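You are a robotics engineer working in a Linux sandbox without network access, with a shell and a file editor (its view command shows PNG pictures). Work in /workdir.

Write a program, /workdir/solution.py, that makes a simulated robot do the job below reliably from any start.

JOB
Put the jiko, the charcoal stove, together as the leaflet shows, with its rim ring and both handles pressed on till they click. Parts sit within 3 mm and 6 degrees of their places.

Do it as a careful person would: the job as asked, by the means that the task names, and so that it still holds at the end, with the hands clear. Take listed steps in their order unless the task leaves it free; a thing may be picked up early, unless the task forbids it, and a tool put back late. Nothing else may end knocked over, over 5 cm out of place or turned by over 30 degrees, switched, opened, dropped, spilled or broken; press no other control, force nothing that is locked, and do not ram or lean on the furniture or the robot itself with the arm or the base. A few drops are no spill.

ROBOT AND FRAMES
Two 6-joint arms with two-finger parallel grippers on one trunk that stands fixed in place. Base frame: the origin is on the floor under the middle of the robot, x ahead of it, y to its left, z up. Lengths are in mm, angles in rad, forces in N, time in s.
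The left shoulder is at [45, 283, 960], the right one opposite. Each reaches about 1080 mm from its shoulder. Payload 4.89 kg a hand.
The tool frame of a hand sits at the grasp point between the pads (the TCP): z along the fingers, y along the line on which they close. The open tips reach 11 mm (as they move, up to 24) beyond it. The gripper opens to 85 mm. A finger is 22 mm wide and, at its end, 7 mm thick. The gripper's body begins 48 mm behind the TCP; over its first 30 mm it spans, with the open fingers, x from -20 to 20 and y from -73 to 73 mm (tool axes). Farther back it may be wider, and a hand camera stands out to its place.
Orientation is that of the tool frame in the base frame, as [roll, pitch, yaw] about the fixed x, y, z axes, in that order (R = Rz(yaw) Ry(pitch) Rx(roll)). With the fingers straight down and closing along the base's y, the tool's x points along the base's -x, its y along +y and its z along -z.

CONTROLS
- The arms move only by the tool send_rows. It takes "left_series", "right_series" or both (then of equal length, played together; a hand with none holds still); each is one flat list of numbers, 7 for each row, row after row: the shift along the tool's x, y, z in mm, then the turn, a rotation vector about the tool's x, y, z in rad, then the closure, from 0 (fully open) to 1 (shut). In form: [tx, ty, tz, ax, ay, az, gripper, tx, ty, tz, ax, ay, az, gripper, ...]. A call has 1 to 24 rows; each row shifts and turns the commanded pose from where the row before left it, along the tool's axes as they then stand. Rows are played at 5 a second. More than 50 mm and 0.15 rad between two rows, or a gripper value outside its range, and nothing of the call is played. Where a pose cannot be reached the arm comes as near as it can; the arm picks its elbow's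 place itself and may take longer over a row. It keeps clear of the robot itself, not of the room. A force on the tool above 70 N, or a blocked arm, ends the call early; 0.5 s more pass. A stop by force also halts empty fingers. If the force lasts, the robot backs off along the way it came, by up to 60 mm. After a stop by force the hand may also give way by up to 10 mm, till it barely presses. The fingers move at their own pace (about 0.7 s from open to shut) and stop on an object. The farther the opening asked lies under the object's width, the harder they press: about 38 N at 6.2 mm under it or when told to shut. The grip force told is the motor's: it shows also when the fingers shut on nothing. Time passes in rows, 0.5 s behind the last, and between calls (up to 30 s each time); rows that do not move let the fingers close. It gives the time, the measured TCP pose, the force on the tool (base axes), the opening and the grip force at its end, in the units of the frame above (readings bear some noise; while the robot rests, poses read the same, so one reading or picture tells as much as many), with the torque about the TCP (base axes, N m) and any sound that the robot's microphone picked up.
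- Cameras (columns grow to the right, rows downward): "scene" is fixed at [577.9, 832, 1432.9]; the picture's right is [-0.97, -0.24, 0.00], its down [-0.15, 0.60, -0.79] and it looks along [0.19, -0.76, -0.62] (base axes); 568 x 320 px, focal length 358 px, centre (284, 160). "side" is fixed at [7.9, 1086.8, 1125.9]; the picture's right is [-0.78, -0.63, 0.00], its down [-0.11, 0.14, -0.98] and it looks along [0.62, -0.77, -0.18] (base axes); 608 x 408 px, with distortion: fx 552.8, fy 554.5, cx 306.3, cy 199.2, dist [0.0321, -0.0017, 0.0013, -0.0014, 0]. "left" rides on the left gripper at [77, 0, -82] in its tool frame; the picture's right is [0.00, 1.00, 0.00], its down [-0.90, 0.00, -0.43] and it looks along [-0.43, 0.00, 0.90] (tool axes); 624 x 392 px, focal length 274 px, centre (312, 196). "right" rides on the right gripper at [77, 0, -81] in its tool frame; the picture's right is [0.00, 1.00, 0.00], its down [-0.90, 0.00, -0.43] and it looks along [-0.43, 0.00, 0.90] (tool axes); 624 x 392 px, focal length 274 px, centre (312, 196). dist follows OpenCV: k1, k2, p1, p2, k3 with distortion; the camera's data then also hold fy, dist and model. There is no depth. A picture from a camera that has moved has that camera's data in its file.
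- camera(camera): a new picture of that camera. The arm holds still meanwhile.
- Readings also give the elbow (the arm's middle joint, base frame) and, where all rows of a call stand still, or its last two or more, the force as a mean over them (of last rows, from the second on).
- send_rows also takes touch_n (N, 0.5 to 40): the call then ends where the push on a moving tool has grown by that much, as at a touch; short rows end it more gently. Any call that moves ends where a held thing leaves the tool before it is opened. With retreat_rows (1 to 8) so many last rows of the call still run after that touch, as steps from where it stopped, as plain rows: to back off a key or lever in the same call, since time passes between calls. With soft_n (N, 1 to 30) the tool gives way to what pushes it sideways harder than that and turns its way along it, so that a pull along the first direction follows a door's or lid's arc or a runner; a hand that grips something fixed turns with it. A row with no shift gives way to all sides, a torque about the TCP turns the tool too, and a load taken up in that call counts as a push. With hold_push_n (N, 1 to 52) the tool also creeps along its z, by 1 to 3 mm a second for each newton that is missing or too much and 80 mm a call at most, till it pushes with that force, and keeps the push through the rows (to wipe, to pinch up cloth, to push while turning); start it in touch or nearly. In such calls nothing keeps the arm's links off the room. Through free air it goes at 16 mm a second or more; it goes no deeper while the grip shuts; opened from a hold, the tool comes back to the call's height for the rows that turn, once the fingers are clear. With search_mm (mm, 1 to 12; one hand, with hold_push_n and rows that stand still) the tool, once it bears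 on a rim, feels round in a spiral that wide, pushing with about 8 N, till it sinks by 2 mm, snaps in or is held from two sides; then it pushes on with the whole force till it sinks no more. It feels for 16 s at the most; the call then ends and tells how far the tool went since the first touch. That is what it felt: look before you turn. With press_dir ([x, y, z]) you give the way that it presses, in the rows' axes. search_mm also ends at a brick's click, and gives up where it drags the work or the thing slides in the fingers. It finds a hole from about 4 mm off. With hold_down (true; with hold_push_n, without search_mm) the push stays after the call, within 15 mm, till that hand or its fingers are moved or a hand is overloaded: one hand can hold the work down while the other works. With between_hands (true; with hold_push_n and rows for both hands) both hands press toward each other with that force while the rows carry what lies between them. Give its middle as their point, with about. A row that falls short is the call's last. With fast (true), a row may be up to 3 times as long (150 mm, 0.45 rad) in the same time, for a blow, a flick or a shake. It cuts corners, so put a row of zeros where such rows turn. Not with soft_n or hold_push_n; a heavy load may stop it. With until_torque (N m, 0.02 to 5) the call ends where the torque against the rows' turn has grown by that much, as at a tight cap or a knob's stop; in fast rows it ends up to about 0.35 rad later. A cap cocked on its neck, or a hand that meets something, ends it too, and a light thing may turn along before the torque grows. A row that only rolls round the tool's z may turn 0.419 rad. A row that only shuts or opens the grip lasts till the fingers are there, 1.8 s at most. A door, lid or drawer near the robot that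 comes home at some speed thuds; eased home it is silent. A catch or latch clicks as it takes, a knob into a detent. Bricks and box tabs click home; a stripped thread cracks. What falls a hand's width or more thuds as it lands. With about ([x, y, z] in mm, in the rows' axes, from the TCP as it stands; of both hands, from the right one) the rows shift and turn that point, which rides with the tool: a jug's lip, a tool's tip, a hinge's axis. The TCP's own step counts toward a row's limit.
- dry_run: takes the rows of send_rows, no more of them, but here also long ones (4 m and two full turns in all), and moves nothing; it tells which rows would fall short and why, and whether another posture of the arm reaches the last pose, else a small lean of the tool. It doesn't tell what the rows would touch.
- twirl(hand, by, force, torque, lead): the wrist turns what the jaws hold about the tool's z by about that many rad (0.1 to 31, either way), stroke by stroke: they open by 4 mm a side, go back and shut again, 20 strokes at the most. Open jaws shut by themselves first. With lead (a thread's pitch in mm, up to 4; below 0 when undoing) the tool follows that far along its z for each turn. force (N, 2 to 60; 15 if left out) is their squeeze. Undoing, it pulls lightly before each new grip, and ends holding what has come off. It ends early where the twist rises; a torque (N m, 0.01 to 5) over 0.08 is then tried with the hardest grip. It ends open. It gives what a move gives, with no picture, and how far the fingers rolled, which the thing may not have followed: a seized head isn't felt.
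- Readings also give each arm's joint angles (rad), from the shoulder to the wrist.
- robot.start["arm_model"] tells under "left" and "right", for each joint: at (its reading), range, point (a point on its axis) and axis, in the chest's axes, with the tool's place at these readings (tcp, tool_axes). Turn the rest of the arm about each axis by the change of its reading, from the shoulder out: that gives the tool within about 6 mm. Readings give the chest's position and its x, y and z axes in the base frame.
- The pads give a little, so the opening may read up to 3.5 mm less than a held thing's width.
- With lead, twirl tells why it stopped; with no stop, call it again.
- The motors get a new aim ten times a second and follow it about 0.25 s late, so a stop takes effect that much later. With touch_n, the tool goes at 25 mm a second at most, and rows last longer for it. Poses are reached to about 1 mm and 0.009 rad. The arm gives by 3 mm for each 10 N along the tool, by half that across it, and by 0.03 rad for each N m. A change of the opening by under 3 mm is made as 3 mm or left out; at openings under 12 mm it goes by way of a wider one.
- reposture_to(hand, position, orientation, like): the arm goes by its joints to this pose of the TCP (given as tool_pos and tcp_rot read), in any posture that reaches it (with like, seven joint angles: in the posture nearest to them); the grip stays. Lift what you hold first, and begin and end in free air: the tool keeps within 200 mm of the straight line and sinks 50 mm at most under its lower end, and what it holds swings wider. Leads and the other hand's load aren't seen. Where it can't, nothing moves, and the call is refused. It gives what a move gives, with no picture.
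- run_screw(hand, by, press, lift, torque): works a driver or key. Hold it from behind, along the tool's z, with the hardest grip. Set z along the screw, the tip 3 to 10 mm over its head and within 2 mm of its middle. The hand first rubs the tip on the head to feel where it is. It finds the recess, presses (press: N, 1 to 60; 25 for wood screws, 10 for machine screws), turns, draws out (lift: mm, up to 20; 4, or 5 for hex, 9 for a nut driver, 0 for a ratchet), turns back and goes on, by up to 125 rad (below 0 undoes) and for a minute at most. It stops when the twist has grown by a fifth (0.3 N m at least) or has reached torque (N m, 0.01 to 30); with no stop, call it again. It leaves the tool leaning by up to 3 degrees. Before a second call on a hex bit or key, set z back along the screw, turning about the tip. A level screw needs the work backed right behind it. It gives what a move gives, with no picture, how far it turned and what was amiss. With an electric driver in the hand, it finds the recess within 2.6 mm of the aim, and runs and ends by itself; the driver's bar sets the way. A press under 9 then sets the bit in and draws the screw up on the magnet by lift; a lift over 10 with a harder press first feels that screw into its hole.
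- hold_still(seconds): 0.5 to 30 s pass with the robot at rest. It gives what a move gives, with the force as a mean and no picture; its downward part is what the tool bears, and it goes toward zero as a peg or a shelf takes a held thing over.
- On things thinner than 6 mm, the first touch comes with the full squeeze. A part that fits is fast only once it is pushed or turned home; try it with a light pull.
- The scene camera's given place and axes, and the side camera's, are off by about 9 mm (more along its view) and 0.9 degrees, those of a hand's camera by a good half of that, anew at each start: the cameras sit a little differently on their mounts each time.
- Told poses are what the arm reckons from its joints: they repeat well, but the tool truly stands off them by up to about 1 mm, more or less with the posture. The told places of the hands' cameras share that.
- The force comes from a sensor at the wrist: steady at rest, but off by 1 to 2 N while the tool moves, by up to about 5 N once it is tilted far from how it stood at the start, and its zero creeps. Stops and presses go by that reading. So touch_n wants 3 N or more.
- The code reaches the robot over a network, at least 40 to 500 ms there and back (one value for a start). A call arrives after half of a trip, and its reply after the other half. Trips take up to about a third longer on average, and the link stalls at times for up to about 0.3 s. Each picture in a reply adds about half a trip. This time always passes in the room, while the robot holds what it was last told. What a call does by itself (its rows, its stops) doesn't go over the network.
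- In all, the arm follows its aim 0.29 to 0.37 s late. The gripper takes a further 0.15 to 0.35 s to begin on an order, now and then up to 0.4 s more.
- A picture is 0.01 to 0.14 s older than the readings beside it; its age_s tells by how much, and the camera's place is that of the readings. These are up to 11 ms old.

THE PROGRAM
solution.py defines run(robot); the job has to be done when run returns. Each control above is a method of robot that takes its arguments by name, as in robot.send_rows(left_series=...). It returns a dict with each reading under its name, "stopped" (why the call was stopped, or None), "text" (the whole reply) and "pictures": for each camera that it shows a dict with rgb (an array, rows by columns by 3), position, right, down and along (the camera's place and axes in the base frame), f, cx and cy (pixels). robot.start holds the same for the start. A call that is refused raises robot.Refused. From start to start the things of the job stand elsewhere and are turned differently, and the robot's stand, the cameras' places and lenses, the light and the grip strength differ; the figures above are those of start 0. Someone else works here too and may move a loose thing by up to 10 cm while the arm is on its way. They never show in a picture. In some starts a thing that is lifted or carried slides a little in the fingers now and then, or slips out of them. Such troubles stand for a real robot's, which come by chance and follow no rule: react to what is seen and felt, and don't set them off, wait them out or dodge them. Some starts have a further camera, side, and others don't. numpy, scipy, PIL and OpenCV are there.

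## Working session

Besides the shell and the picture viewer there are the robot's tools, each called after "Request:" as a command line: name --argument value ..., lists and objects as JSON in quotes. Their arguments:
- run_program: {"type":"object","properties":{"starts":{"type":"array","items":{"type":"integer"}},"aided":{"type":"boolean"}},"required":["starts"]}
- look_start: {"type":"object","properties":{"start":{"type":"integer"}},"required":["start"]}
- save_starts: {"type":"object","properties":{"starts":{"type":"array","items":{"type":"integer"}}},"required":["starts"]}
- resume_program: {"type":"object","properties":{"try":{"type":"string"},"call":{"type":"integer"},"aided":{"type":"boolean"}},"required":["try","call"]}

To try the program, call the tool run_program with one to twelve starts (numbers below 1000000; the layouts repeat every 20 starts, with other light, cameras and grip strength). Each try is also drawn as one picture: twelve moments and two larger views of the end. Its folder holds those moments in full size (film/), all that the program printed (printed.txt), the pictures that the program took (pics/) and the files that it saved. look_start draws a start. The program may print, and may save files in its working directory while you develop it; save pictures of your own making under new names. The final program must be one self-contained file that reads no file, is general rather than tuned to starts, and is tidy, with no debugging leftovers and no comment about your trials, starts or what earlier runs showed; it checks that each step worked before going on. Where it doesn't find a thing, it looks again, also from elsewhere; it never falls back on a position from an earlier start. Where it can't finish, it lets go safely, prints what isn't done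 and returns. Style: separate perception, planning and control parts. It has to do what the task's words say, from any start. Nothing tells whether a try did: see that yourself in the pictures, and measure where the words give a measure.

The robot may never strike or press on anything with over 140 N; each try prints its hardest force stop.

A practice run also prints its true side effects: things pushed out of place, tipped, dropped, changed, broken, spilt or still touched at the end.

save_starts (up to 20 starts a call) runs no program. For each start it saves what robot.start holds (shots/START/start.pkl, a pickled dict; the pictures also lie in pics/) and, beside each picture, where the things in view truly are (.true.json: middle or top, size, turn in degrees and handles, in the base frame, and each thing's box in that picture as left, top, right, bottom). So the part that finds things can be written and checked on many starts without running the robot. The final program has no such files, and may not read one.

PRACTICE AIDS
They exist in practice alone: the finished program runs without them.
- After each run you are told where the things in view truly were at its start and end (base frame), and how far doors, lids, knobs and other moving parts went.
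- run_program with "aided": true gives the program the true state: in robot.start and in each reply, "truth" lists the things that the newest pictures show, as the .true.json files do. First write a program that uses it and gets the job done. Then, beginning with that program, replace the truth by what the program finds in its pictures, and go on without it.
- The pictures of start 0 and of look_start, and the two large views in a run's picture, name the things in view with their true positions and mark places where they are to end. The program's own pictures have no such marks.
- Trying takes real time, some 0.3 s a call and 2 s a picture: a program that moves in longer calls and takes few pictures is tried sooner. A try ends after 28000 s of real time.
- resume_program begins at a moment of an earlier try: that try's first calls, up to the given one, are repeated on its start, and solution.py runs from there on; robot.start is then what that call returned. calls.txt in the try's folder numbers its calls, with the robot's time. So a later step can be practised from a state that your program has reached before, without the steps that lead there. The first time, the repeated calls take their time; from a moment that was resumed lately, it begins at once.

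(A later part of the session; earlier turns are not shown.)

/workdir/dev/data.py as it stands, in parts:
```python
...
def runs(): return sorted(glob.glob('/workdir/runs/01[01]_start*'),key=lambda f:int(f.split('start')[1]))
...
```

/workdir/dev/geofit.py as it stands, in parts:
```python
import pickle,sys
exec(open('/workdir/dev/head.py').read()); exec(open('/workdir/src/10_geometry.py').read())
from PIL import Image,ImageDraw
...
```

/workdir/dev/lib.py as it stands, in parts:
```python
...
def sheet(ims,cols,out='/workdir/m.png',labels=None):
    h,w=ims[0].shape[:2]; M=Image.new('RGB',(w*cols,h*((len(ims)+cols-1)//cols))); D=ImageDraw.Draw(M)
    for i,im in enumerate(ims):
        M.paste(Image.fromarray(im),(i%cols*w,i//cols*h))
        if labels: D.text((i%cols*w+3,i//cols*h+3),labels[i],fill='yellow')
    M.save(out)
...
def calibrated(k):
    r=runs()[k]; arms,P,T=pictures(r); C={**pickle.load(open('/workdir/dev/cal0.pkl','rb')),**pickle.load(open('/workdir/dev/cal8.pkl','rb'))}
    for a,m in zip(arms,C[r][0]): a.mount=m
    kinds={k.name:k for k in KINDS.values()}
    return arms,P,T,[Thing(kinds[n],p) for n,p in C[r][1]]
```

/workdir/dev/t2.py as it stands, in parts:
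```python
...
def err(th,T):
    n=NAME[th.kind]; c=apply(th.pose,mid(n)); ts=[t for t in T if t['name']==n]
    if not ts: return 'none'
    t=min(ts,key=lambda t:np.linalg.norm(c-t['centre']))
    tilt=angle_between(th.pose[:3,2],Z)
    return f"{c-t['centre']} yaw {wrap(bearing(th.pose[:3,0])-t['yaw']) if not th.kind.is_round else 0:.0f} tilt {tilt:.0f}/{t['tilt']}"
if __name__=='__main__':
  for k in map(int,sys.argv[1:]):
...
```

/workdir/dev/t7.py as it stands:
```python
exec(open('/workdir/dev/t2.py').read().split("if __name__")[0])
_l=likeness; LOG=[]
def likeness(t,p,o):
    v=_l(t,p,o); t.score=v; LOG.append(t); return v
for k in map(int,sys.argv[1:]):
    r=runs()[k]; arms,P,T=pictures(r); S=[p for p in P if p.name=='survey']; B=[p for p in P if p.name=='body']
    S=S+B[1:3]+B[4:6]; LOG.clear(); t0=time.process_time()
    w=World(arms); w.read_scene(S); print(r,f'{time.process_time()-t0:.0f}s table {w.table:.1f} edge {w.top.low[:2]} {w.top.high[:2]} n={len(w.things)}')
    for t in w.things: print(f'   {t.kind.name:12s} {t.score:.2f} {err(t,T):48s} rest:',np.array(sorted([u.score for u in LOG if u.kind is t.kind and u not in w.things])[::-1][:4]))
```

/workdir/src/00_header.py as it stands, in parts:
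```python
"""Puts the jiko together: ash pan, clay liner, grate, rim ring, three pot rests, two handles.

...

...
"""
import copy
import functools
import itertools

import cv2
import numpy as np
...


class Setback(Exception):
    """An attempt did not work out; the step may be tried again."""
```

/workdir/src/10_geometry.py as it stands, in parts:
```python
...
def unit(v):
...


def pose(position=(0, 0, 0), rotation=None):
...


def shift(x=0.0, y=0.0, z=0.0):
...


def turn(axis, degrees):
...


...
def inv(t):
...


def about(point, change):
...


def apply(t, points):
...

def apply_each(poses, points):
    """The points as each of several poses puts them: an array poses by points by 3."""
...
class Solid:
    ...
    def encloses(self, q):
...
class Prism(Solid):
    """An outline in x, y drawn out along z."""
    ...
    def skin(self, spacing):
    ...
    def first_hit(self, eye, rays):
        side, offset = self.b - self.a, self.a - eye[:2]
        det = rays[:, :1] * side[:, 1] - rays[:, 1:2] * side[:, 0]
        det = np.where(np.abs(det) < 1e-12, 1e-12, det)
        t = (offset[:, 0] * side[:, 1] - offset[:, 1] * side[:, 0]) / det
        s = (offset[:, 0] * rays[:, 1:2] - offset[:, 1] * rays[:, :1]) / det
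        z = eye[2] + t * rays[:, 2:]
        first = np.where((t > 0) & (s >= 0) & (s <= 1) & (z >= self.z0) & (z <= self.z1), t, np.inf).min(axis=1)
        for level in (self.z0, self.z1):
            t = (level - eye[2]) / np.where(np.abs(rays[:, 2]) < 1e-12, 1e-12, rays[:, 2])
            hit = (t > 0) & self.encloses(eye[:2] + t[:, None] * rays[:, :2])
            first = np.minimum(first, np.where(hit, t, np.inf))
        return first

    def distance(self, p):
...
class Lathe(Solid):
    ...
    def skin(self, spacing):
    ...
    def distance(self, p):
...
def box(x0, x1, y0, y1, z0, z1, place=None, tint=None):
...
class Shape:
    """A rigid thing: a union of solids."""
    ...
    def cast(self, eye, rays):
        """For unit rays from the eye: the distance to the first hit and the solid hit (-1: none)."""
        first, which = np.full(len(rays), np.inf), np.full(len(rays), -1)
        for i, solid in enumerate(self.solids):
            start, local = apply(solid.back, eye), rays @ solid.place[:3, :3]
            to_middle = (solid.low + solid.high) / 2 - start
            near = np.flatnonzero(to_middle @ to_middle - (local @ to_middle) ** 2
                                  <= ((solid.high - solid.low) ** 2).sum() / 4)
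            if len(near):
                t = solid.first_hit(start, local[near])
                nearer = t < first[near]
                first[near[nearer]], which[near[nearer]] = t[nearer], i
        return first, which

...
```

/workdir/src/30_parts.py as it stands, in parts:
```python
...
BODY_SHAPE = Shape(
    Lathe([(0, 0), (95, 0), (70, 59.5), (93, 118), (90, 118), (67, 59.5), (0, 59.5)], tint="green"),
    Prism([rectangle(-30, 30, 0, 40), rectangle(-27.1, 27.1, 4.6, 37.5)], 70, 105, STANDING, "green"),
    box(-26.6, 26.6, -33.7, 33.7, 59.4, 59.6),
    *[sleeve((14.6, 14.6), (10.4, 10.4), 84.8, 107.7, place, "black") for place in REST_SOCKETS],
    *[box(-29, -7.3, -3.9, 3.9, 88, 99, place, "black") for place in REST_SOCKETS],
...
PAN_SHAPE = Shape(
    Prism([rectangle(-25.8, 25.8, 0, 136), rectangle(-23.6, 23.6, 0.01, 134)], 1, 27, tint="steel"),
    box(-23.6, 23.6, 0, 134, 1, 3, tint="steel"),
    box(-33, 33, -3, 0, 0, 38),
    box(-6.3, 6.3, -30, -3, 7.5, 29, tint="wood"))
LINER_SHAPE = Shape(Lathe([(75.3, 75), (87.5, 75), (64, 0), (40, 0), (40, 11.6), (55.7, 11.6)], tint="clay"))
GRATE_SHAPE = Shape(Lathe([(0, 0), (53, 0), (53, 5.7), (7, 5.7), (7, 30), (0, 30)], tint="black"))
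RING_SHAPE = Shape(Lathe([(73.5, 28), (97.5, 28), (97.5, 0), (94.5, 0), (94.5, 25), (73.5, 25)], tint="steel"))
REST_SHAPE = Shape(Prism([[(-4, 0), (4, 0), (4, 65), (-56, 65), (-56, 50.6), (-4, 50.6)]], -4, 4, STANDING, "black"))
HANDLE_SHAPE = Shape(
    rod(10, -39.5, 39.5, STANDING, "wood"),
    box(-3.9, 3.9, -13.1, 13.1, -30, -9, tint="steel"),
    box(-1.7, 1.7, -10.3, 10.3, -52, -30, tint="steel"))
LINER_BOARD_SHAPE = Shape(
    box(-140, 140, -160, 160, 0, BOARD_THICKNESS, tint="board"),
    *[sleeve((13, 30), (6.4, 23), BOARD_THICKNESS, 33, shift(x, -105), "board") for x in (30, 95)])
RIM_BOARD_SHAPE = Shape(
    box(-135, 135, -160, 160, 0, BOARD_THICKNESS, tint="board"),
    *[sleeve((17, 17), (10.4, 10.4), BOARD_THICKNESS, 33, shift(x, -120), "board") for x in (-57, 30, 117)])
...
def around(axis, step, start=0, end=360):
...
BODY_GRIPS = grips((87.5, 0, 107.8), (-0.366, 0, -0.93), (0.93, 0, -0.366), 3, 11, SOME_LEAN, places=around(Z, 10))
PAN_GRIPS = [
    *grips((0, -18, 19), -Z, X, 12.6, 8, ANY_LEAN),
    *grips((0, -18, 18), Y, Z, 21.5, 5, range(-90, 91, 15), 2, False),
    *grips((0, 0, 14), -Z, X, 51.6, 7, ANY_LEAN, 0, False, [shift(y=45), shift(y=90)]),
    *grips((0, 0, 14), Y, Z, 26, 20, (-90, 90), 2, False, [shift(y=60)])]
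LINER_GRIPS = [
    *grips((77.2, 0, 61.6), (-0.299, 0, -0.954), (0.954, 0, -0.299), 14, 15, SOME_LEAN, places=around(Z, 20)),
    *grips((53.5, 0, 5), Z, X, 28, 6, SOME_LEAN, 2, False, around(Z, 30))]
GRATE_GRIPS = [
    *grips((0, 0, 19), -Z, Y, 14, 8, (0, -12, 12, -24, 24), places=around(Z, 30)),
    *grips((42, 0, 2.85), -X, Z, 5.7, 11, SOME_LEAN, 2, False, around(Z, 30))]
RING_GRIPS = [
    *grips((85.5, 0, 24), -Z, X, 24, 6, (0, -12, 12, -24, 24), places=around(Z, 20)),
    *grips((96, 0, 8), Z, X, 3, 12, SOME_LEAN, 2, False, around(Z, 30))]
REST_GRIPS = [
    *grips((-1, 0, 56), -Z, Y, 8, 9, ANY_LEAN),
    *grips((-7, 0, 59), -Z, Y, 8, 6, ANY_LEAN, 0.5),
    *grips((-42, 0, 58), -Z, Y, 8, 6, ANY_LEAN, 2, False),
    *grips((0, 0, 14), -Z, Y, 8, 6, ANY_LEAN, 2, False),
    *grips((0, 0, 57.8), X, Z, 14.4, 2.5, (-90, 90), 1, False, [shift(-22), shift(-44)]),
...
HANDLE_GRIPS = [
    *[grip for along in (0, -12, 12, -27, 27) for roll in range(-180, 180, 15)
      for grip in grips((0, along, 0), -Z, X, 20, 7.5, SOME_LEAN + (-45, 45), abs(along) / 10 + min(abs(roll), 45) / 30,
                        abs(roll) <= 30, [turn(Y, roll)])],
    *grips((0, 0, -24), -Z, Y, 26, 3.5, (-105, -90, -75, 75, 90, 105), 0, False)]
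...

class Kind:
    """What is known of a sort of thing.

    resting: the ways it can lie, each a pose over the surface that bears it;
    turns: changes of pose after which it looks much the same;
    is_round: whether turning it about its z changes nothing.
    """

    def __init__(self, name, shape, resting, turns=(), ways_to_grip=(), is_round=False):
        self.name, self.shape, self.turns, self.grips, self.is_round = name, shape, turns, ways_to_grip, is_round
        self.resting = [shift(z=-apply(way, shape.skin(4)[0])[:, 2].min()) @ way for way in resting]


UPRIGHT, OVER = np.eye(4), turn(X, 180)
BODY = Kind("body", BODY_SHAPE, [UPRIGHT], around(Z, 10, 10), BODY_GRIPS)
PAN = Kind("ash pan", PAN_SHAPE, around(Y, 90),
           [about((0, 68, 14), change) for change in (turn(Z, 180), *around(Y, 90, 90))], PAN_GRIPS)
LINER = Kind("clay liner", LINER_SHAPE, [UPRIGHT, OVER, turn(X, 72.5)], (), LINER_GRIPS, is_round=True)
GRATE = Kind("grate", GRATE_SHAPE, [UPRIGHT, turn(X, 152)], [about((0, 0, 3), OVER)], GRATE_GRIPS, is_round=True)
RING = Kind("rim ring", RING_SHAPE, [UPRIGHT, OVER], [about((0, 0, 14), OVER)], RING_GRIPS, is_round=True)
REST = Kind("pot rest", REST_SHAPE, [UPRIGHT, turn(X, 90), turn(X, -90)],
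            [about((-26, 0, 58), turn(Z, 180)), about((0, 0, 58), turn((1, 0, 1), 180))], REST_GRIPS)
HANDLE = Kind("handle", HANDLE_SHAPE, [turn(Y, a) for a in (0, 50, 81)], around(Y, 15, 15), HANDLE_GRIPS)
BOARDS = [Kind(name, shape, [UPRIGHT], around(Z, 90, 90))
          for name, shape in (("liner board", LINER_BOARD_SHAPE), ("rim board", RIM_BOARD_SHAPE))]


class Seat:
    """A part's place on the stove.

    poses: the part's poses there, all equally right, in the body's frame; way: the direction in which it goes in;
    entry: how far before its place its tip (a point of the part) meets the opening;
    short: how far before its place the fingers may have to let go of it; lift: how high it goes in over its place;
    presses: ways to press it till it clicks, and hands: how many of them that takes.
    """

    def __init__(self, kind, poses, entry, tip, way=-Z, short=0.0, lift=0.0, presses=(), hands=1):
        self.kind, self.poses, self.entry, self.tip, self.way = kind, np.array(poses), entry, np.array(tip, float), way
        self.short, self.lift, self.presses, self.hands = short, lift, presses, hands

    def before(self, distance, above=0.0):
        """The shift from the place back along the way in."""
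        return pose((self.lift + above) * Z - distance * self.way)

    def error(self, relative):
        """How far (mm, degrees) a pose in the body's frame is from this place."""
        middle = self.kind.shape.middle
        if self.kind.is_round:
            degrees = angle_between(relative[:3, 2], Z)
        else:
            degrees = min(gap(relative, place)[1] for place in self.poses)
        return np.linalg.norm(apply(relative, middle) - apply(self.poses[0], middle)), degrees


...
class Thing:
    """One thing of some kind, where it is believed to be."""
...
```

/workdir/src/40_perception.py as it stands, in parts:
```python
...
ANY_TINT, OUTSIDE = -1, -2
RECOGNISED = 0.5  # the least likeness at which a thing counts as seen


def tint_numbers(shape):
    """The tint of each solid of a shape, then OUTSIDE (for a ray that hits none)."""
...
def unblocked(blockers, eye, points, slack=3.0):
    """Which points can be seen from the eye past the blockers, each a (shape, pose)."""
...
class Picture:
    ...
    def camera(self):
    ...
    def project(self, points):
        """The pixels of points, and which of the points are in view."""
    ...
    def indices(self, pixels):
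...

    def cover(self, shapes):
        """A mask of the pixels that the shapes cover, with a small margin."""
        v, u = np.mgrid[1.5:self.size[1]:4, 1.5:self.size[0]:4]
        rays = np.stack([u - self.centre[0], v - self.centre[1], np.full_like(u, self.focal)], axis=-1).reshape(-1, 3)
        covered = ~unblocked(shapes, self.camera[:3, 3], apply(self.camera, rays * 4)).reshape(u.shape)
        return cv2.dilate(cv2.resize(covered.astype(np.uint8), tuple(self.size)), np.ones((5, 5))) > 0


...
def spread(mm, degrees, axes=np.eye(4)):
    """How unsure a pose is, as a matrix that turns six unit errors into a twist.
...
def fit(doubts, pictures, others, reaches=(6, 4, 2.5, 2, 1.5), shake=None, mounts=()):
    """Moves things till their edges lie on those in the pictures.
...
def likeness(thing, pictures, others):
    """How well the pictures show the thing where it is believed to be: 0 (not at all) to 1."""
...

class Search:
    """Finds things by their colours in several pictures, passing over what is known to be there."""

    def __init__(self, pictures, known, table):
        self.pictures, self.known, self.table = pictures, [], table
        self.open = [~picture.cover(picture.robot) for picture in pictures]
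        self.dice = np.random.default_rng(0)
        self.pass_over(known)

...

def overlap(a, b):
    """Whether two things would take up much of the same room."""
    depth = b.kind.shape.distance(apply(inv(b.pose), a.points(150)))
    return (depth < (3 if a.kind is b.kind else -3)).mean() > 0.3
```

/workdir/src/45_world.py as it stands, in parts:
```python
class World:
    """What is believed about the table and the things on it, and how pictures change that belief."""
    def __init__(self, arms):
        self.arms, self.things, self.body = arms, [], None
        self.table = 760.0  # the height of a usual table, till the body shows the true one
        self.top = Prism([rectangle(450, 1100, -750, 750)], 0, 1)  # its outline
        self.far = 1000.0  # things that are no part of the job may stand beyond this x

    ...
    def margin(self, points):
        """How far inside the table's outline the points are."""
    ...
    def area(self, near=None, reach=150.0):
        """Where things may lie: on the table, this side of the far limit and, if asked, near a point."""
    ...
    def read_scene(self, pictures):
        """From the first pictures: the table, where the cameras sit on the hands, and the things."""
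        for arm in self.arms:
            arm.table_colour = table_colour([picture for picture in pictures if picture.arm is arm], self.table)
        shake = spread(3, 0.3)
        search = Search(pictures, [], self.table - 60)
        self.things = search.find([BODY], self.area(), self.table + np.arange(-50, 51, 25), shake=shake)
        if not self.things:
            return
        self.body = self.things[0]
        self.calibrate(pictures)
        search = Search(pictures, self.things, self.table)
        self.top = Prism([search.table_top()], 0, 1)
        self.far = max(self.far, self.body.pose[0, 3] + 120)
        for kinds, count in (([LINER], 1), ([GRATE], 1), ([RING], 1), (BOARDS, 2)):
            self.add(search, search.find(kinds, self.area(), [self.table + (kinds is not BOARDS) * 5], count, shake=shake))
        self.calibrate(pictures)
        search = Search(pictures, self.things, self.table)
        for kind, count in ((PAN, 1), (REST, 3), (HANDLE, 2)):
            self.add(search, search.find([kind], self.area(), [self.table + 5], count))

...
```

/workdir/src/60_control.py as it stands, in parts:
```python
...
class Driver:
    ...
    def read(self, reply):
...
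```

View /workdir/m.png

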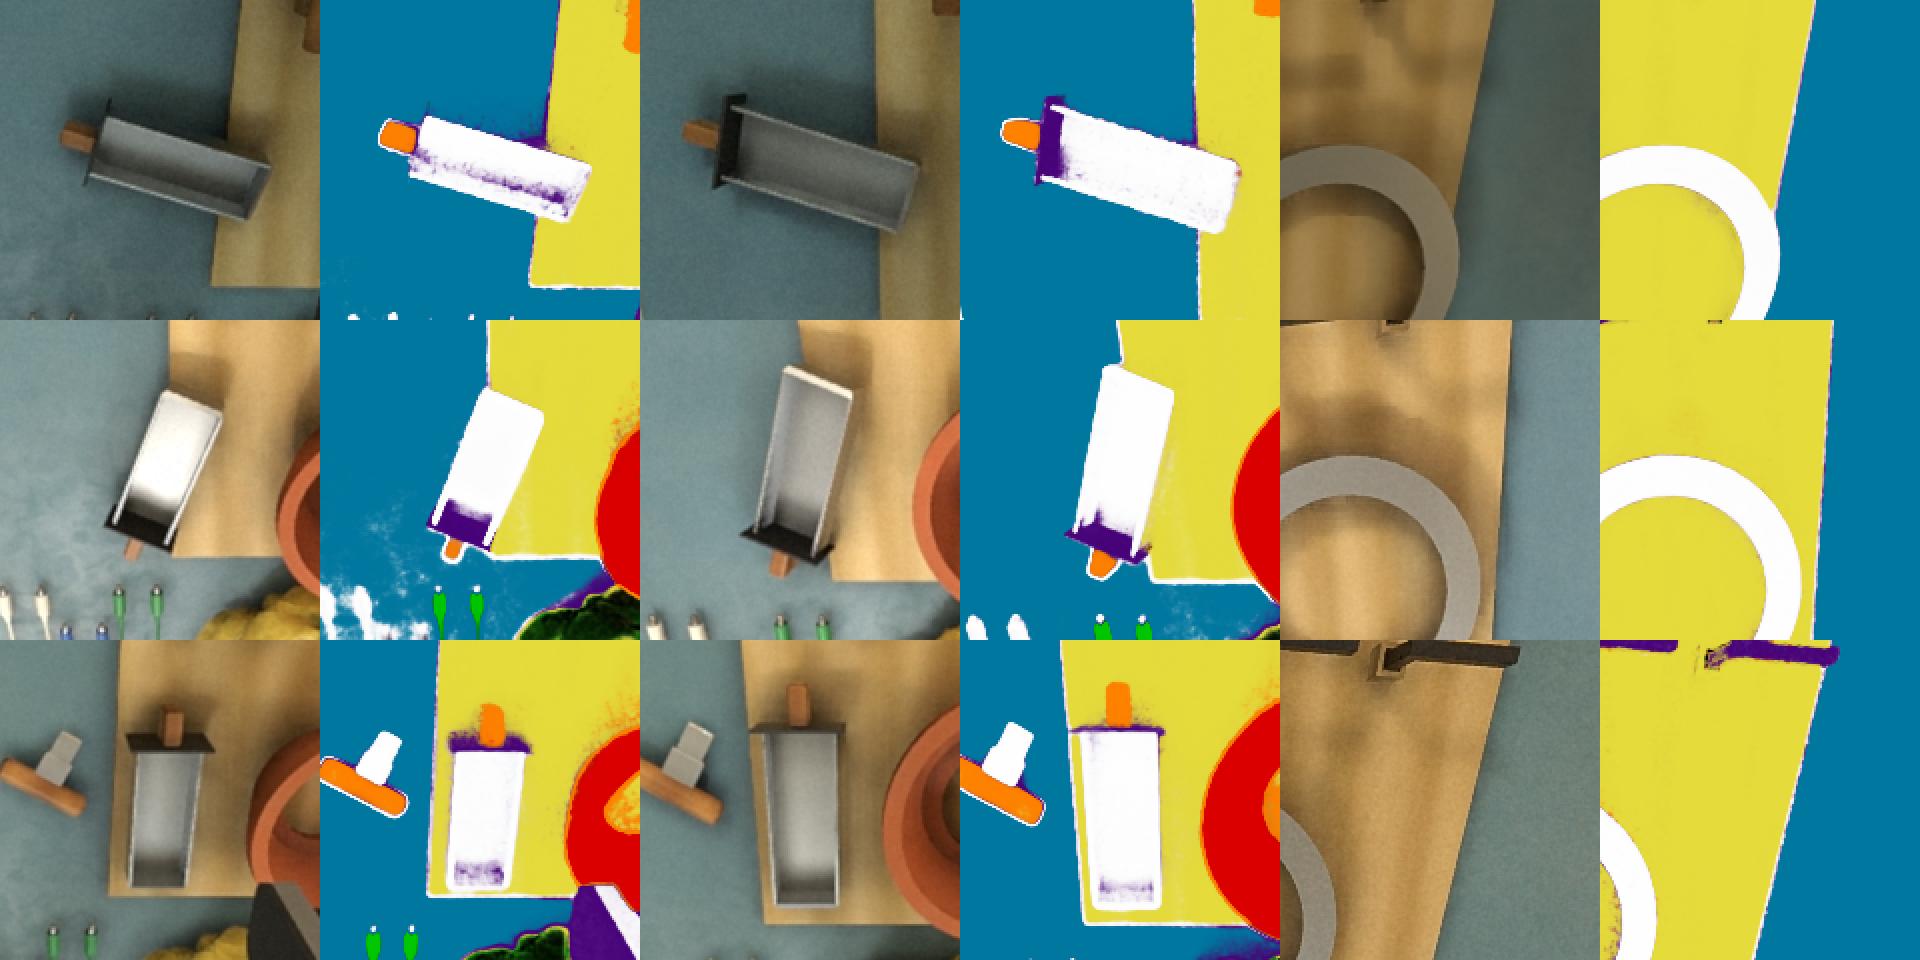

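```bash
cd /workdir; python - <<'E'
p='src/30_parts.py'; s=open(p).read()
s=s.replace("box(-33, 33, -3, 0, 0, 38),","box(-33, 33, -3, 0, 0, 38, tint=\"black\"),")
a=s.index("class Kind:"); b=s.index("class Seat:")
s=s[:a]+'''class Kind:
    """What is known of a sort of thing.

    resting: the ways it can lie, each kept as a pose over the surface that bears it;
    turns: changes of pose that only its smaller features give away; twins: those that only its edges do;
    is_round: whether turning it about its z changes nothing.
    """

    def __init__(self, name, shape, resting, ways_to_grip=(), turns=(), twins=(), is_round=False):
        self.name, self.shape, self.grips = name, shape, ways_to_grip
        self.turns, self.twins, self.is_round = turns, twins, is_round
        self.resting = [shift(z=-apply(way, shape.skin(4)[0])[:, 2].min()) @ way for way in resting]


UPRIGHT, OVER = np.eye(4), turn(X, 180)
BODY = Kind("body", BODY_SHAPE, [UPRIGHT], BODY_GRIPS, turns=around(Z, 10, 10))
PAN = Kind("ash pan", PAN_SHAPE, around(Y, 90), PAN_GRIPS, turns=[about((0, 68, 14), turn(Z, 180))],
           twins=[about((0, 68, 15), change) for change in around(Y, 90, 90)])
LINER = Kind("clay liner", LINER_SHAPE, [UPRIGHT, OVER, turn(X, 72.5)], LINER_GRIPS, is_round=True)
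GRATE = Kind("grate", GRATE_SHAPE, [UPRIGHT, turn(X, 152)], GRATE_GRIPS, twins=[about((0, 0, 3), OVER)], is_round=True)
RING = Kind("rim ring", RING_SHAPE, [UPRIGHT, OVER], RING_GRIPS, twins=[about((0, 0, 14), OVER)], is_round=True)
REST = Kind("pot rest", REST_SHAPE, [UPRIGHT, turn(X, 90), turn(X, -90)], REST_GRIPS,
            turns=[about((-26, 0, 58), turn(Z, 180))], twins=[about((-1, 0, 60), turn((1, 0, 1), 180))])
HANDLE = Kind("handle", HANDLE_SHAPE, [turn(Y, a) for a in (0, 50, 81)], HANDLE_GRIPS, turns=around(Y, 15, 15))
BOARDS = [Kind(name, shape, [UPRIGHT], twins=around(Z, 90, 90))
          for name, shape in (("liner board", LINER_BOARD_SHAPE), ("rim board", RIM_BOARD_SHAPE))]


'''+s[b:]
open(p,'w').write(s)

p='src/40_perception.py'; s=open(p).read()
s=s.replace('''    def cover(self, shapes):
        """A mask of the pixels that the shapes cover, with a small margin."""
        v, u = np.mgrid[1.5:self.size[1]:4, 1.5:self.size[0]:4]
        rays = np.stack([u - self.centre[0], v - self.centre[1], np.full_like(u, self.focal)], axis=-1).reshape(-1, 3)
        covered = ~unblocked(shapes, self.camera[:3, 3], apply(self.camera, rays * 4)).reshape(u.shape)
        return cv2.dilate(cv2.resize(covered.astype(np.uint8), tuple(self.size)), np.ones((5, 5))) > 0
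''','''    def cover(self, shapes):
        """A mask of the pixels that the shapes, each a (shape, pose), cover."""
        v, u = np.mgrid[2:self.size[1]:5, 2:self.size[0]:5]
        rays = np.stack([u - self.centre[0], v - self.centre[1], np.full(u.shape, self.focal)], axis=-1).reshape(-1, 3)
        covered = ~unblocked(shapes, self.camera[:3, 3], apply(self.camera, rays * 10)).reshape(u.shape)
        return cv2.resize(np.uint8(covered), None, fx=5, fy=5)[:self.size[1], :self.size[0]]
''')
s=s.replace("v, u = np.mgrid[2:self.size[1]:5, 2:self.size[0]:5]","v, u = np.mgrid[2:self.size[1] + 5:5, 2:self.size[0] + 5:5]")
a=s.index("class Search:")
s=s[:a]+'''def overlap(a, b):
    """Whether two things would take up much of the same room."""
    if a.kind is b.kind or {a.kind, b.kind} <= {*BOARDS}:
        return np.linalg.norm(a.middle - b.middle) < 0.4 * a.kind.shape.radius
    return (b.kind.shape.distance(apply(inv(b.pose), a.points(300))) < -3).mean() > 0.05


class Search:
    """Finds things by their colours in several pictures, passing over what is known to be there.

    table: the height that nothing lies under; top: if given, the outline outside which nothing is looked at.
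    """

    def __init__(self, pictures, known, table, top=None):
        self.pictures, self.known, self.table = pictures, [], table
        self.open = [np.ones(picture.rgb.shape[:2], bool) if top is None else
                     cv2.erode(picture.cover([(Shape(top), shift(z=table))]), np.ones((5, 5))) > 0 for picture in pictures]
        for mask, picture in zip(self.open, pictures):
            mask &= cv2.dilate(picture.cover(picture.robot), np.ones((5, 5))) == 0
        self.dice = np.random.default_rng(0)
        self.pass_over(known)

    def pass_over(self, things):
        self.known += things
        shapes = [(thing.kind.shape, thing.pose) for thing in things if thing.kind not in BOARDS]
        for mask, picture in zip(self.open, self.pictures if shapes else ()):
            mask &= cv2.dilate(picture.cover(shapes), np.ones((5, 5))) == 0

    def evidence(self, tint, points):
        """For each picture: what it says for (+1) or against (-1) the points having the tint."""
        for mask, picture in zip(self.open, self.pictures):
            pixels, seen = picture.project(points)
            where = picture.indices(pixels)
            yield picture, np.where(seen & mask[where], picture.tints[(tint, *where)] / np.float32(127.5) - 1, 0)

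    def top_view(self, tint, grid, height):
        said = np.array([e for _, e in self.evidence(tint, np.insert(grid, 2, height, axis=-1))])
        return (said.sum(axis=0) / ((said != 0).sum(axis=0) + 1)).astype(np.float32)

    def table_top(self):
        """The outline of the table top within the arms' reach."""
        grid = np.stack(np.meshgrid(np.arange(300.0, 1150, 6), np.arange(-900.0, 900, 6), indexing="ij"), axis=-1)
        blue = cv2.morphologyEx(np.uint8(self.top_view(0, grid, self.table) > 0.1), cv2.MORPH_OPEN, np.ones((3, 3)))
        labels = cv2.connectedComponents(blue)[1]
        wide = np.bincount(labels.ravel(), blue.ravel())[labels] > 150
        return cv2.approxPolyDP(cv2.convexHull(np.float32(grid[wide])), 5, True)[:, 0].astype(float)

    def probes(self, shape, count, way=UPRIGHT, lowest=-1.1):
        """Points just under the surface, their normals and tints; even small patches of a tint get a good share.

        Surfaces that face down by more than `lowest`, with the shape lying this way, are left out.
        """
        points, normals, which = shape.skin(shape.radius / 18)
        tints = tint_numbers(shape)[which]
        usable = (tints >= 0) & (normals @ way[2, :3] > lowest)
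        share = usable / np.sqrt(np.bincount(tints + 1)[tints + 1])
        chosen = np.random.default_rng(0).choice(len(points), count, p=share / share.sum())
        return points[chosen] - 1.2 * normals[chosen], normals[chosen], tints[chosen]

    def sweep(self, kind, area, floors):
        """Poses of the kind lying on one of the floors, its middle inside the area (a polygon), the likeliest first."""
        cell = float(np.clip(kind.shape.radius / 14, 3.5, 8))
        rim = int(kind.shape.radius / cell) + 2
        xs, ys = (np.arange(low - rim * cell, high + rim * cell, cell) for low, high in zip(area.min(axis=0), area.max(axis=0)))
        grid = np.stack(np.meshgrid(xs, ys, indexing="ij"), axis=-1)
        inner = grid[rim:-rim, rim:-rim]
        view = functools.cache(lambda tint, level: self.top_view(tint, grid, self.table + level * 2 * cell))
        best, choice, ways = np.full(inner.shape[:2], -np.inf), np.zeros(inner.shape[:2], int), []
        for way, floor in itertools.product(kind.resting, floors):
            points, _, tints = self.probes(kind.shape, 70, way, -0.3)
            for yaw in ([0] if kind.is_round and abs(way[2, 2]) > 0.99 else range(0, 360, 12)):
                place = turn(Z, yaw) @ way
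                ways.append(shift(*-apply(place, kind.shape.middle)[:2], floor) @ place)
                total = np.zeros(best.shape, np.float32)
                for (x, y, z), tint in zip(apply(ways[-1], points), tints):
                    i, j = rim + round(x / cell), rim + round(y / cell)
                    total += view(tint, round((z - self.table) / (2 * cell)))[i:i + len(best), j:j + best.shape[1]]
                choice[total > best] = len(ways) - 1
                best = np.maximum(best, total)
        best[~Prism([area], 0, 1).encloses(inner.reshape(-1, 2)).reshape(best.shape)] = -np.inf
        while best.max() > -0.35 * len(points):
            peak = np.unravel_index(best.argmax(), best.shape)
            yield shift(*inner[peak]) @ ways[choice[peak]]
            best[np.linalg.norm(inner - inner[peak], axis=-1) < 0.8 * kind.shape.radius] = -np.inf

    def polish(self, kind, place, doubt, turns=()):
        """The pose near this one whose colours fit best, found by varying the best tries again and again."""
        points, normals, tints = self.probes(kind.shape, 130)
        centred_on = pose(kind.shape.middle)

        def merit(poses):
            p, n = apply_each(poses, points), normals @ poses[:, :3, :3].transpose(0, 2, 1)
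            total = -np.maximum(self.table - 2 - p[..., 2].min(axis=1), 0) * len(self.pictures)
            for picture, said in self.evidence(tints, p):
                total += (said * np.maximum((unit(picture.camera[:3, 3] - p) * n).sum(axis=2), 0)).sum(axis=1)
            return total

        variants = np.array([np.eye(4), *turns])
        parents, count = place @ variants, 120
        for generation in range(10):
            steps = self.dice.normal(size=(count, 6)) @ doubt.T * self.dice.uniform(0.1, 1, (count, 1)) * 0.85 ** generation
            changes = np.tile(np.eye(4), (count, 1, 1))
            changes[:, :3, 3], changes[:, :3, :3] = steps[:, :3], Rotation.from_rotvec(steps[:, 3:]).as_matrix()
            children = parents[self.dice.integers(len(parents), size=count)] @ centred_on @ changes @ inv(centred_on)
            children = np.concatenate([parents, children, parents[0] @ variants])
            parents = children[np.argsort(-merit(children))[:8]]
        return parents[0]

    def judge(self, kind, place, doubt, shake=None):
        """Fits a thing to the pictures from this pose on; gives its likeness, 0 if it can't be there, and the thing."""
        thing = Thing(kind, place)
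        pictures = [picture for picture in self.pictures if picture.project(thing.points())[1].mean() > 0.2]
        fit({thing: doubt}, pictures, self.known, shake=None if shake is None else dict.fromkeys(pictures, shake))
        if thing.points(300)[:, 2].min() < self.table - 5 or any(overlap(thing, other) for other in self.known):
            return 0.0, thing
        return likeness(thing, pictures, self.known), thing

    def find(self, kinds, area, floors, count=1, guesses=(), shake=None):
        """Up to `count` things of these look-alike kinds that the pictures show well."""
        tries, doubt = [], spread(5, 6)
        for place in itertools.chain(guesses, itertools.islice(self.sweep(kinds[0], area, floors), count + 4)):
            place = self.polish(kinds[0], place, spread(6, 10), kinds[0].turns)
            score, thing = self.judge(kinds[0], place, doubt, shake)
            twins = [self.judge(kind, thing.pose @ twin, doubt, shake) for kind in kinds for twin in (UPRIGHT, *kind.twins)]
            score, thing = max([(score, thing), *twins], key=first)
            rivals = [t for t in tries if overlap(thing, t[1])]
            if score > RECOGNISED and all(score > other for other, _ in rivals):
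                tries = sorted([t for t in tries if t not in rivals] + [(score, thing)], key=first, reverse=True)[:count]
            if len(tries) == count and tries[-1][0] > SURE:
                break
        return [thing for _, thing in tries]


'''
s=s.replace("RECOGNISED = 0.5  # the least likeness at which a thing counts as seen\n","RECOGNISED, SURE = 0.5, 0.72  # likenesses at which a thing counts as seen, and as seen beyond doubt\n")
open(p,'w').write(s)
p='src/00_header.py'; s=open(p).read()
s=s.replace("import itertools\n","import itertools\nimport operator\n").replace("\n\nclass Setback","\nfirst = operator.itemgetter(0)\n\n\nclass Setback")
open(p,'w').write(s)
p='src/10_geometry.py'; s=open(p).read()
s=s.replace("first = ","nearest = ").replace("np.minimum(first,","np.minimum(nearest,").replace("return first","return nearest").replace("first, which = np.full","nearest, which = np.full").replace("first[near]","nearest[near]").replace("first[near[nearer]]","nearest[near[nearer]]")
open(p,'w').write(s)
p='src/45_world.py'; s=open(p).read()
s=s.replace('''        search = Search(pictures, self.things, self.table)
        self.top = Prism([search.table_top()], 0, 1)
''','''        self.top = Prism([Search(pictures, [], self.table).table_top()], -1, 0)
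        search = Search(pictures, self.things, self.table, self.top)
''').replace('''        search = Search(pictures, self.things, self.table)
        for kind''','''        search = Search(pictures, self.things, self.table, self.top)
        for kind''').replace("750)], 0, 1)","750)], -1, 0)")
open(p,'w').write(s)
E
grep -n "first" src/10_geometry.py
sed -i 's/v=_l(t,p,o); t.score=v; LOG.append(t)/v=_l(t,p,o); t.score=v; LOG.append(t)/; s/u.kind is t.kind and u not in w.things/u.kind is t.kind and u not in w.things and gap(u.pose,t.pose)[0]<90 and (gap(u.pose,t.pose)[0]>5 or gap(u.pose,t.pose)[1]>30)/' dev/t7.py
(timeout 570 python dev/t7.py 0 1 2 > /tmp/a.txt &  timeout 570 python dev/t7.py 3 4 5 > /tmp/b.txt; wait); cat /tmp/a.txt /tmp/b.txt
```

```text
157:    def first_hit(self, eye, rays):
211:    def first_hit(self, eye, rays):
299:        """For unit rays from the eye: the distance to the first hit and the solid hit (-1: none)."""
307:                t = solid.first_hit(start, local[near])
/workdir/runs/010_start2 32s table 739.7 edge [ 630. -726.] [1146.  588.] n=8
   body         0.68 [-13.79  -0.73  -0.34] yaw -180 tilt 0/0         rest: []
   clay liner   0.86 [ 0.05 -0.57 -0.08] yaw 0 tilt 0/0               rest: []
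   grate        0.92 [-0.95 -1.39 -1.27] yaw 0 tilt 1/0               rest: []
   rim ring     0.76 [0.2  0.42 0.34] yaw 0 tilt 0/0                  rest: [0.45]
   rim board    0.93 [-0.29  0.73  0.07] yaw -0 tilt 0/0              rest: [0.93]
   ash pan      0.57 [-1.76 -0.92  2.01] yaw 0 tilt 4/0               rest: [0.55 0.47]
   handle       0.82 [ 0.13 -0.47 -1.08] yaw 4 tilt 70/71             rest: []
   handle       0.74 [-0.36 -0.2   0.41] yaw -5 tilt 82/82            rest: []
/workdir/runs/010_start10 26s table 740.3 edge [ 582. -624.] [1146.  684.] n=8
   body         0.83 [-0.4   0.3   0.31] yaw 0 tilt 0/0               rest: [0.49]
   clay liner   0.87 [-0.05  0.02  0.9 ] yaw 0 tilt 0/0               rest: []
   grate        0.91 [-1.65 -0.31 -0.29] yaw 0 tilt 2/0               rest: []
   rim ring     0.80 [-0.86  1.39  0.65] yaw 0 tilt 0/0               rest: [0.75 0.49]
   rim board    0.90 [-1.16  1.72  0.89] yaw 0 tilt 0/0               rest: [0.89 0.15]
   ash pan      0.59 [-1.35 -1.44  2.67] yaw 1 tilt 6/5               rest: [0.57 0.52]
   handle       0.85 [-0.98 -0.1   0.68] yaw -6 tilt 75/75            rest: [0.8]
   handle       0.80 [-0.59 -1.15  0.06] yaw -0 tilt 49/50            rest: [0.85]
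/workdir/runs/010_start13 24s table 739.3 edge [ 582. -678.] [1146.  636.] n=7
   body         0.69 [-13.29   2.53  -0.67] yaw 180 tilt 0/0          rest: [0.69]
   clay liner   0.88 [-0.26 -0.5  -0.14] yaw 0 tilt 0/0               rest: []
   grate        0.91 [-1.43 -0.26 -1.57] yaw 0 tilt 5/5               rest: []
   rim ring     0.83 [-0.24  0.14  0.12] yaw 0 tilt 0/0               rest: [0.48]
   rim board    0.94 [-0.19  0.57  0.21] yaw 0 tilt 0/0               rest: [0.93 0.16 0.16]
   liner board  0.85 [-0.88 -0.65 -0.03] yaw -180 tilt 0/0            rest: [0.85 0.84]
   ash pan      0.58 [-0.3  -0.5   2.29] yaw 0 tilt 1/0               rest: [0.52 0.44 0.39 0.3 ]
/workdir/runs/010_start14 24s table 740.7 edge [ 630. -630.] [1146.  684.] n=11
   body         0.74 [-0.41 -0.9   0.73] yaw -0 tilt 0/0              rest: [0.74]
   clay liner   0.85 [-0.3  -1.01  1.2 ] yaw 0 tilt 0/0               rest: []
   grate        0.90 [ 0.15 -1.49 -1.29] yaw 0 tilt 1/0               rest: []
   rim ring     0.77 [-0.84 -0.34  1.04] yaw 0 tilt 0/0               rest: [0.5]
   rim board    0.91 [-0.69  0.43  1.14] yaw -0 tilt 0/0              rest: [0.91]
   liner board  0.75 [-0.55 -1.96  1.45] yaw -180 tilt 0/0            rest: [0.75 0.75]
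   ash pan      0.56 [ 0.2   0.28 -3.9 ] yaw -179 tilt 172/4          rest: [0.55 0.42 0.41 0.41]
   pot rest     0.74 [-1.06 -0.53  0.74] yaw -0 tilt 0/1              rest: [0.67 0.67 0.64]
   pot rest     0.70 [-0.86 -0.88  0.47] yaw -0 tilt 2/1              rest: [0.72 0.64 0.56]
   pot rest     0.57 [ 0.38 -0.61  0.  ] yaw 179 tilt 3/1             rest: [0.67 0.53]
   handle       0.81 [-0.29 -1.25  0.1 ] yaw -178 tilt 82/81          rest: []
/workdir/runs/011_start103 24s table 740.0 edge [ 582. -726.] [1146.  588.] n=9
   body         0.70 [-12.94   0.49   0.04] yaw 180 tilt 0/0          rest: [0.64]
   clay liner   0.86 [ 0.03 -0.45  0.69] yaw 0 tilt 0/0               rest: []
   grate        0.91 [ 0.06 -0.34 -1.77] yaw 0 tilt 1/0               rest: []
   rim ring     0.80 [-0.04  0.94  0.34] yaw 0 tilt 0/0               rest: [0.53]
   rim board    0.93 [0.05 0.41 0.43] yaw 0 tilt 0/0                  rest: [0.91 0.15]
   liner board  0.73 [-0.37 -0.83  1.  ] yaw -180 tilt 0/0            rest: [0.72 0.72]
   ash pan      0.56 [ 1.88 -2.05  0.75] yaw -1 tilt 10/9             rest: [0.47]
   handle       0.82 [-0.33 -0.6  -0.5 ] yaw -17 tilt 81/81           rest: []
   handle       0.82 [ 0.33 -0.58 -0.63] yaw 173 tilt 83/81           rest: []
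/workdir/runs/011_start104 30s table 741.0 edge [ 582. -678.] [1146.  636.] n=8
   body         0.89 [0.93 0.89 1.  ] yaw -0 tilt 0/0                 rest: []
   clay liner   0.89 [0.56 0.17 1.43] yaw 0 tilt 0/0                  rest: []
   grate        0.93 [-0.67 -0.16 -0.26] yaw 0 tilt 8/8               rest: []
   rim ring     0.80 [0.39 0.46 1.24] yaw 0 tilt 0/0                  rest: [0.5]
   rim board    0.95 [-0.26  1.01  1.12] yaw 0 tilt 0/0               rest: [0.9]
   ash pan      0.60 [-1.67  0.19  6.84] yaw 0 tilt 12/0              rest: [0.55 0.38 0.37 0.35]
   pot rest     0.71 [-0.64  0.1   0.72] yaw 1 tilt 2/1               rest: [0.53]
   handle       0.89 [1.04 0.14 0.6 ] yaw -171 tilt 81/81             rest: []
```

```bash
cd /workdir; cat > dev/t9.py <<'E'
exec(open('/workdir/dev/t2.py').read().split("if __name__")[0])
ims=[]
for k in map(int,sys.argv[1:]):
    arms,P,T,things=calibrated(k); S=[p for p in P if p.name=='survey']; B=[p for p in P if p.name=='body']; S=S+B[1:3]+B[4:6]
    known=[t for t in things if t.kind in (BODY,LINER,RING,GRATE,*BOARDS)]
    w=World(arms); w.table=740.; w.top=Prism([Search(S,[],740.).table_top()],-1,0)
    se=Search(S,known,740.,w.top); print(runs()[k])
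    for kind,n in((PAN,2),(REST,5),(HANDLE,4)):
        for pl in itertools.islice(se.sweep(kind,w.area(),[745]),n):
            e0=err(Thing(kind,pl),T); pl=se.polish(kind,pl,spread(6,10),kind.turns); e1=err(Thing(kind,pl),T); sc,th=se.judge(kind,pl,spread(5,6))
            print(f'{kind.name:9s}{e0:48s}{e1:48s}{err(th,T):48s}{sc:.2f}')
    for t in things:
        if t.kind in(REST,PAN): sc,th=se.judge(t.kind,t.pose,spread(3,3)); print('  true',t.kind.name,err(th,T),round(sc,2))
    grid=np.stack(np.meshgrid(np.arange(580,1040,2.),np.arange(-700,640,2.),indexing='ij'),-1)
    for tint,h in((6,805),(2,752)): v=se.top_view(tint,grid,h); ims.append(np.repeat(np.uint8((v+1)*127)[...,None],3,2))
sheet(ims,2)
E
python dev/t9.py 2 4
```

```text
/workdir/runs/010_start13
ash pan  [-5.05  2.18 19.  ] yaw -177 tilt 90/0          [ 1.34 -5.86  9.64] yaw 33 tilt 84/0            [ -0.18 -10.37   6.99] yaw 119 tilt 91/0        0.31
ash pan  [-86.31 -11.18  19.  ] yaw -177 tilt 90/0       [-99.29  -2.42  24.49] yaw 136 tilt 78/0        [-94.73  -0.3   19.17] yaw 167 tilt 78/0        0.21
pot rest [ -21. -350.  -32.] yaw 54 tilt 90/1            [ -11.67 -345.86  -32.28] yaw 41 tilt 99/1      [  -7.6  -340.25  -34.07] yaw 43 tilt 93/1      0.39
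pot rest [ -38.5 -318.5  -32. ] yaw -30 tilt 90/1        [ -18.65 -335.28  -35.59] yaw -20 tilt 93/1     [ -17.77 -335.59  -33.42] yaw -16 tilt 95/1     0.34
pot rest [ -56. -357.  -32.] yaw 162 tilt 90/1           [ -24.53 -347.75  -33.15] yaw -3 tilt 95/1      [ -24.16 -349.69  -30.31] yaw -4 tilt 95/1      0.33
pot rest [  17.5 -350.   -32. ] yaw -42 tilt 90/1        [  13.52 -352.68  -35.47] yaw -41 tilt 91/1     [  12.58 -353.71  -33.86] yaw -48 tilt 88/1     0.31
pot rest [ -14. -385.  -32.] yaw -102 tilt 90/1          [   2.1  -365.63  -35.06] yaw -79 tilt 95/1     [   4.55 -363.78  -33.07] yaw -78 tilt 92/1     0.38
handle   [128.28 112.7   -9.07] yaw 36 tilt 50/55        [135.95 108.14  -3.98] yaw 44 tilt 80/55        [139.74 103.05 -14.53] yaw 9 tilt 84/55         0.00
handle   [ 77.08 101.73  -9.07] yaw -84 tilt 50/55       [72.56 96.49  0.4 ] yaw -159 tilt 89/55         [74.26 95.37 -2.81] yaw -146 tilt 89/55         0.00
handle   [108.14  73.3  -17.07] yaw 126 tilt 50/0        [110.2   76.62 -11.52] yaw 118 tilt 51/0        [110.45  72.36 -14.12] yaw 121 tilt 49/0        0.00
handle   [119.11 113.53  -6.  ] yaw -78 tilt 0/0         [120.18 109.84  -8.06] yaw -60 tilt 13/0        [117.6  108.76  -9.56] yaw -60 tilt 15/0        0.00
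  true ash pan [ 0.04 -0.28  0.96] yaw 0 tilt 2/0 0.61
  true pot rest [-0.82  0.65 -1.78] yaw 0 tilt 2/1 0.54
  true pot rest [-0.62  0.43 -1.8 ] yaw 1 tilt 2/1 0.6
  true pot rest [-1.15 -0.22 -1.68] yaw 1 tilt 2/1 0.72
/workdir/runs/011_start103
ash pan  [ 5.86 -2.78 -3.  ] yaw 2 tilt 0/9              [ 3.46 -2.91  5.93] yaw -3 tilt 19/9            [ 1.7  -1.43  0.86] yaw -1 tilt 10/9            0.55
ash pan  [159.55 473.38  11.  ] yaw 38 tilt 90/9         [213.28 481.59  32.9 ] yaw -145 tilt 99/9       [219.68 481.38  31.02] yaw -123 tilt 98/9       0.20
pot rest [ 279.5 -533.   -32. ] yaw -0 tilt 90/1         [ 277.81 -533.7   -28.58] yaw -4 tilt 94/1      [ 277.21 -531.11  -28.47] yaw -3 tilt 94/1      0.37
pot rest [ 213.  -697.5   -3.5] yaw -0 tilt 0/1          [ 223.19 -701.81    2.37] yaw -12 tilt 35/1     [ 224.4  -702.36   -4.57] yaw -11 tilt 34/1     0.33
pot rest [ 314.5 -561.   -32. ] yaw -36 tilt 90/1        [ 316.05 -545.53  -37.81] yaw -39 tilt 80/1     [ 315.09 -546.41  -37.19] yaw -40 tilt 77/1     0.37
pot rest [ 283.  -578.5  -32. ] yaw 108 tilt 90/1        [ 289.5  -584.41  -29.43] yaw 119 tilt 84/1     [ 289.82 -587.23  -26.89] yaw 116 tilt 87/1     0.32
pot rest [ 328.5 -522.5  -32. ] yaw -168 tilt 90/1       [ 317.61 -521.61  -31.27] yaw -171 tilt 69/1    [ 324.66 -523.52  -38.43] yaw -175 tilt 66/1    0.00
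handle   [1.43 2.25 4.59] yaw 176 tilt 81/81             [1.17 0.09 1.65] yaw 155 tilt 84/81             [ 0.39  0.02 -0.78] yaw 177 tilt 83/81          0.85
handle   [-0.83  0.25 -4.41] yaw -4 tilt 81/81           [-0.27  0.6   4.02] yaw -32 tilt 80/81          [-0.26 -0.06 -0.47] yaw -17 tilt 81/81          0.85
handle   [240.53  62.42  -4.41] yaw -28 tilt 81/81       [241.33  65.17  -4.5 ] yaw 6 tilt 82/81         [241.33  65.62  -7.  ] yaw 20 tilt 83/81        0.00
handle   [200.3   47.79   8.93] yaw -28 tilt 50/81       [211.74  47.49  -1.09] yaw 45 tilt 88/81        [215.5   45.55  -2.84] yaw 60 tilt 90/81        0.00
  true pot rest [-0.24  1.18 -0.83] yaw 1 tilt 2/1 0.74
  true pot rest [ 0.13  0.99 -1.25] yaw 1 tilt 1/1 0.67
  true pot rest [-0.4   0.93 -1.08] yaw 1 tilt 2/1 0.73
```

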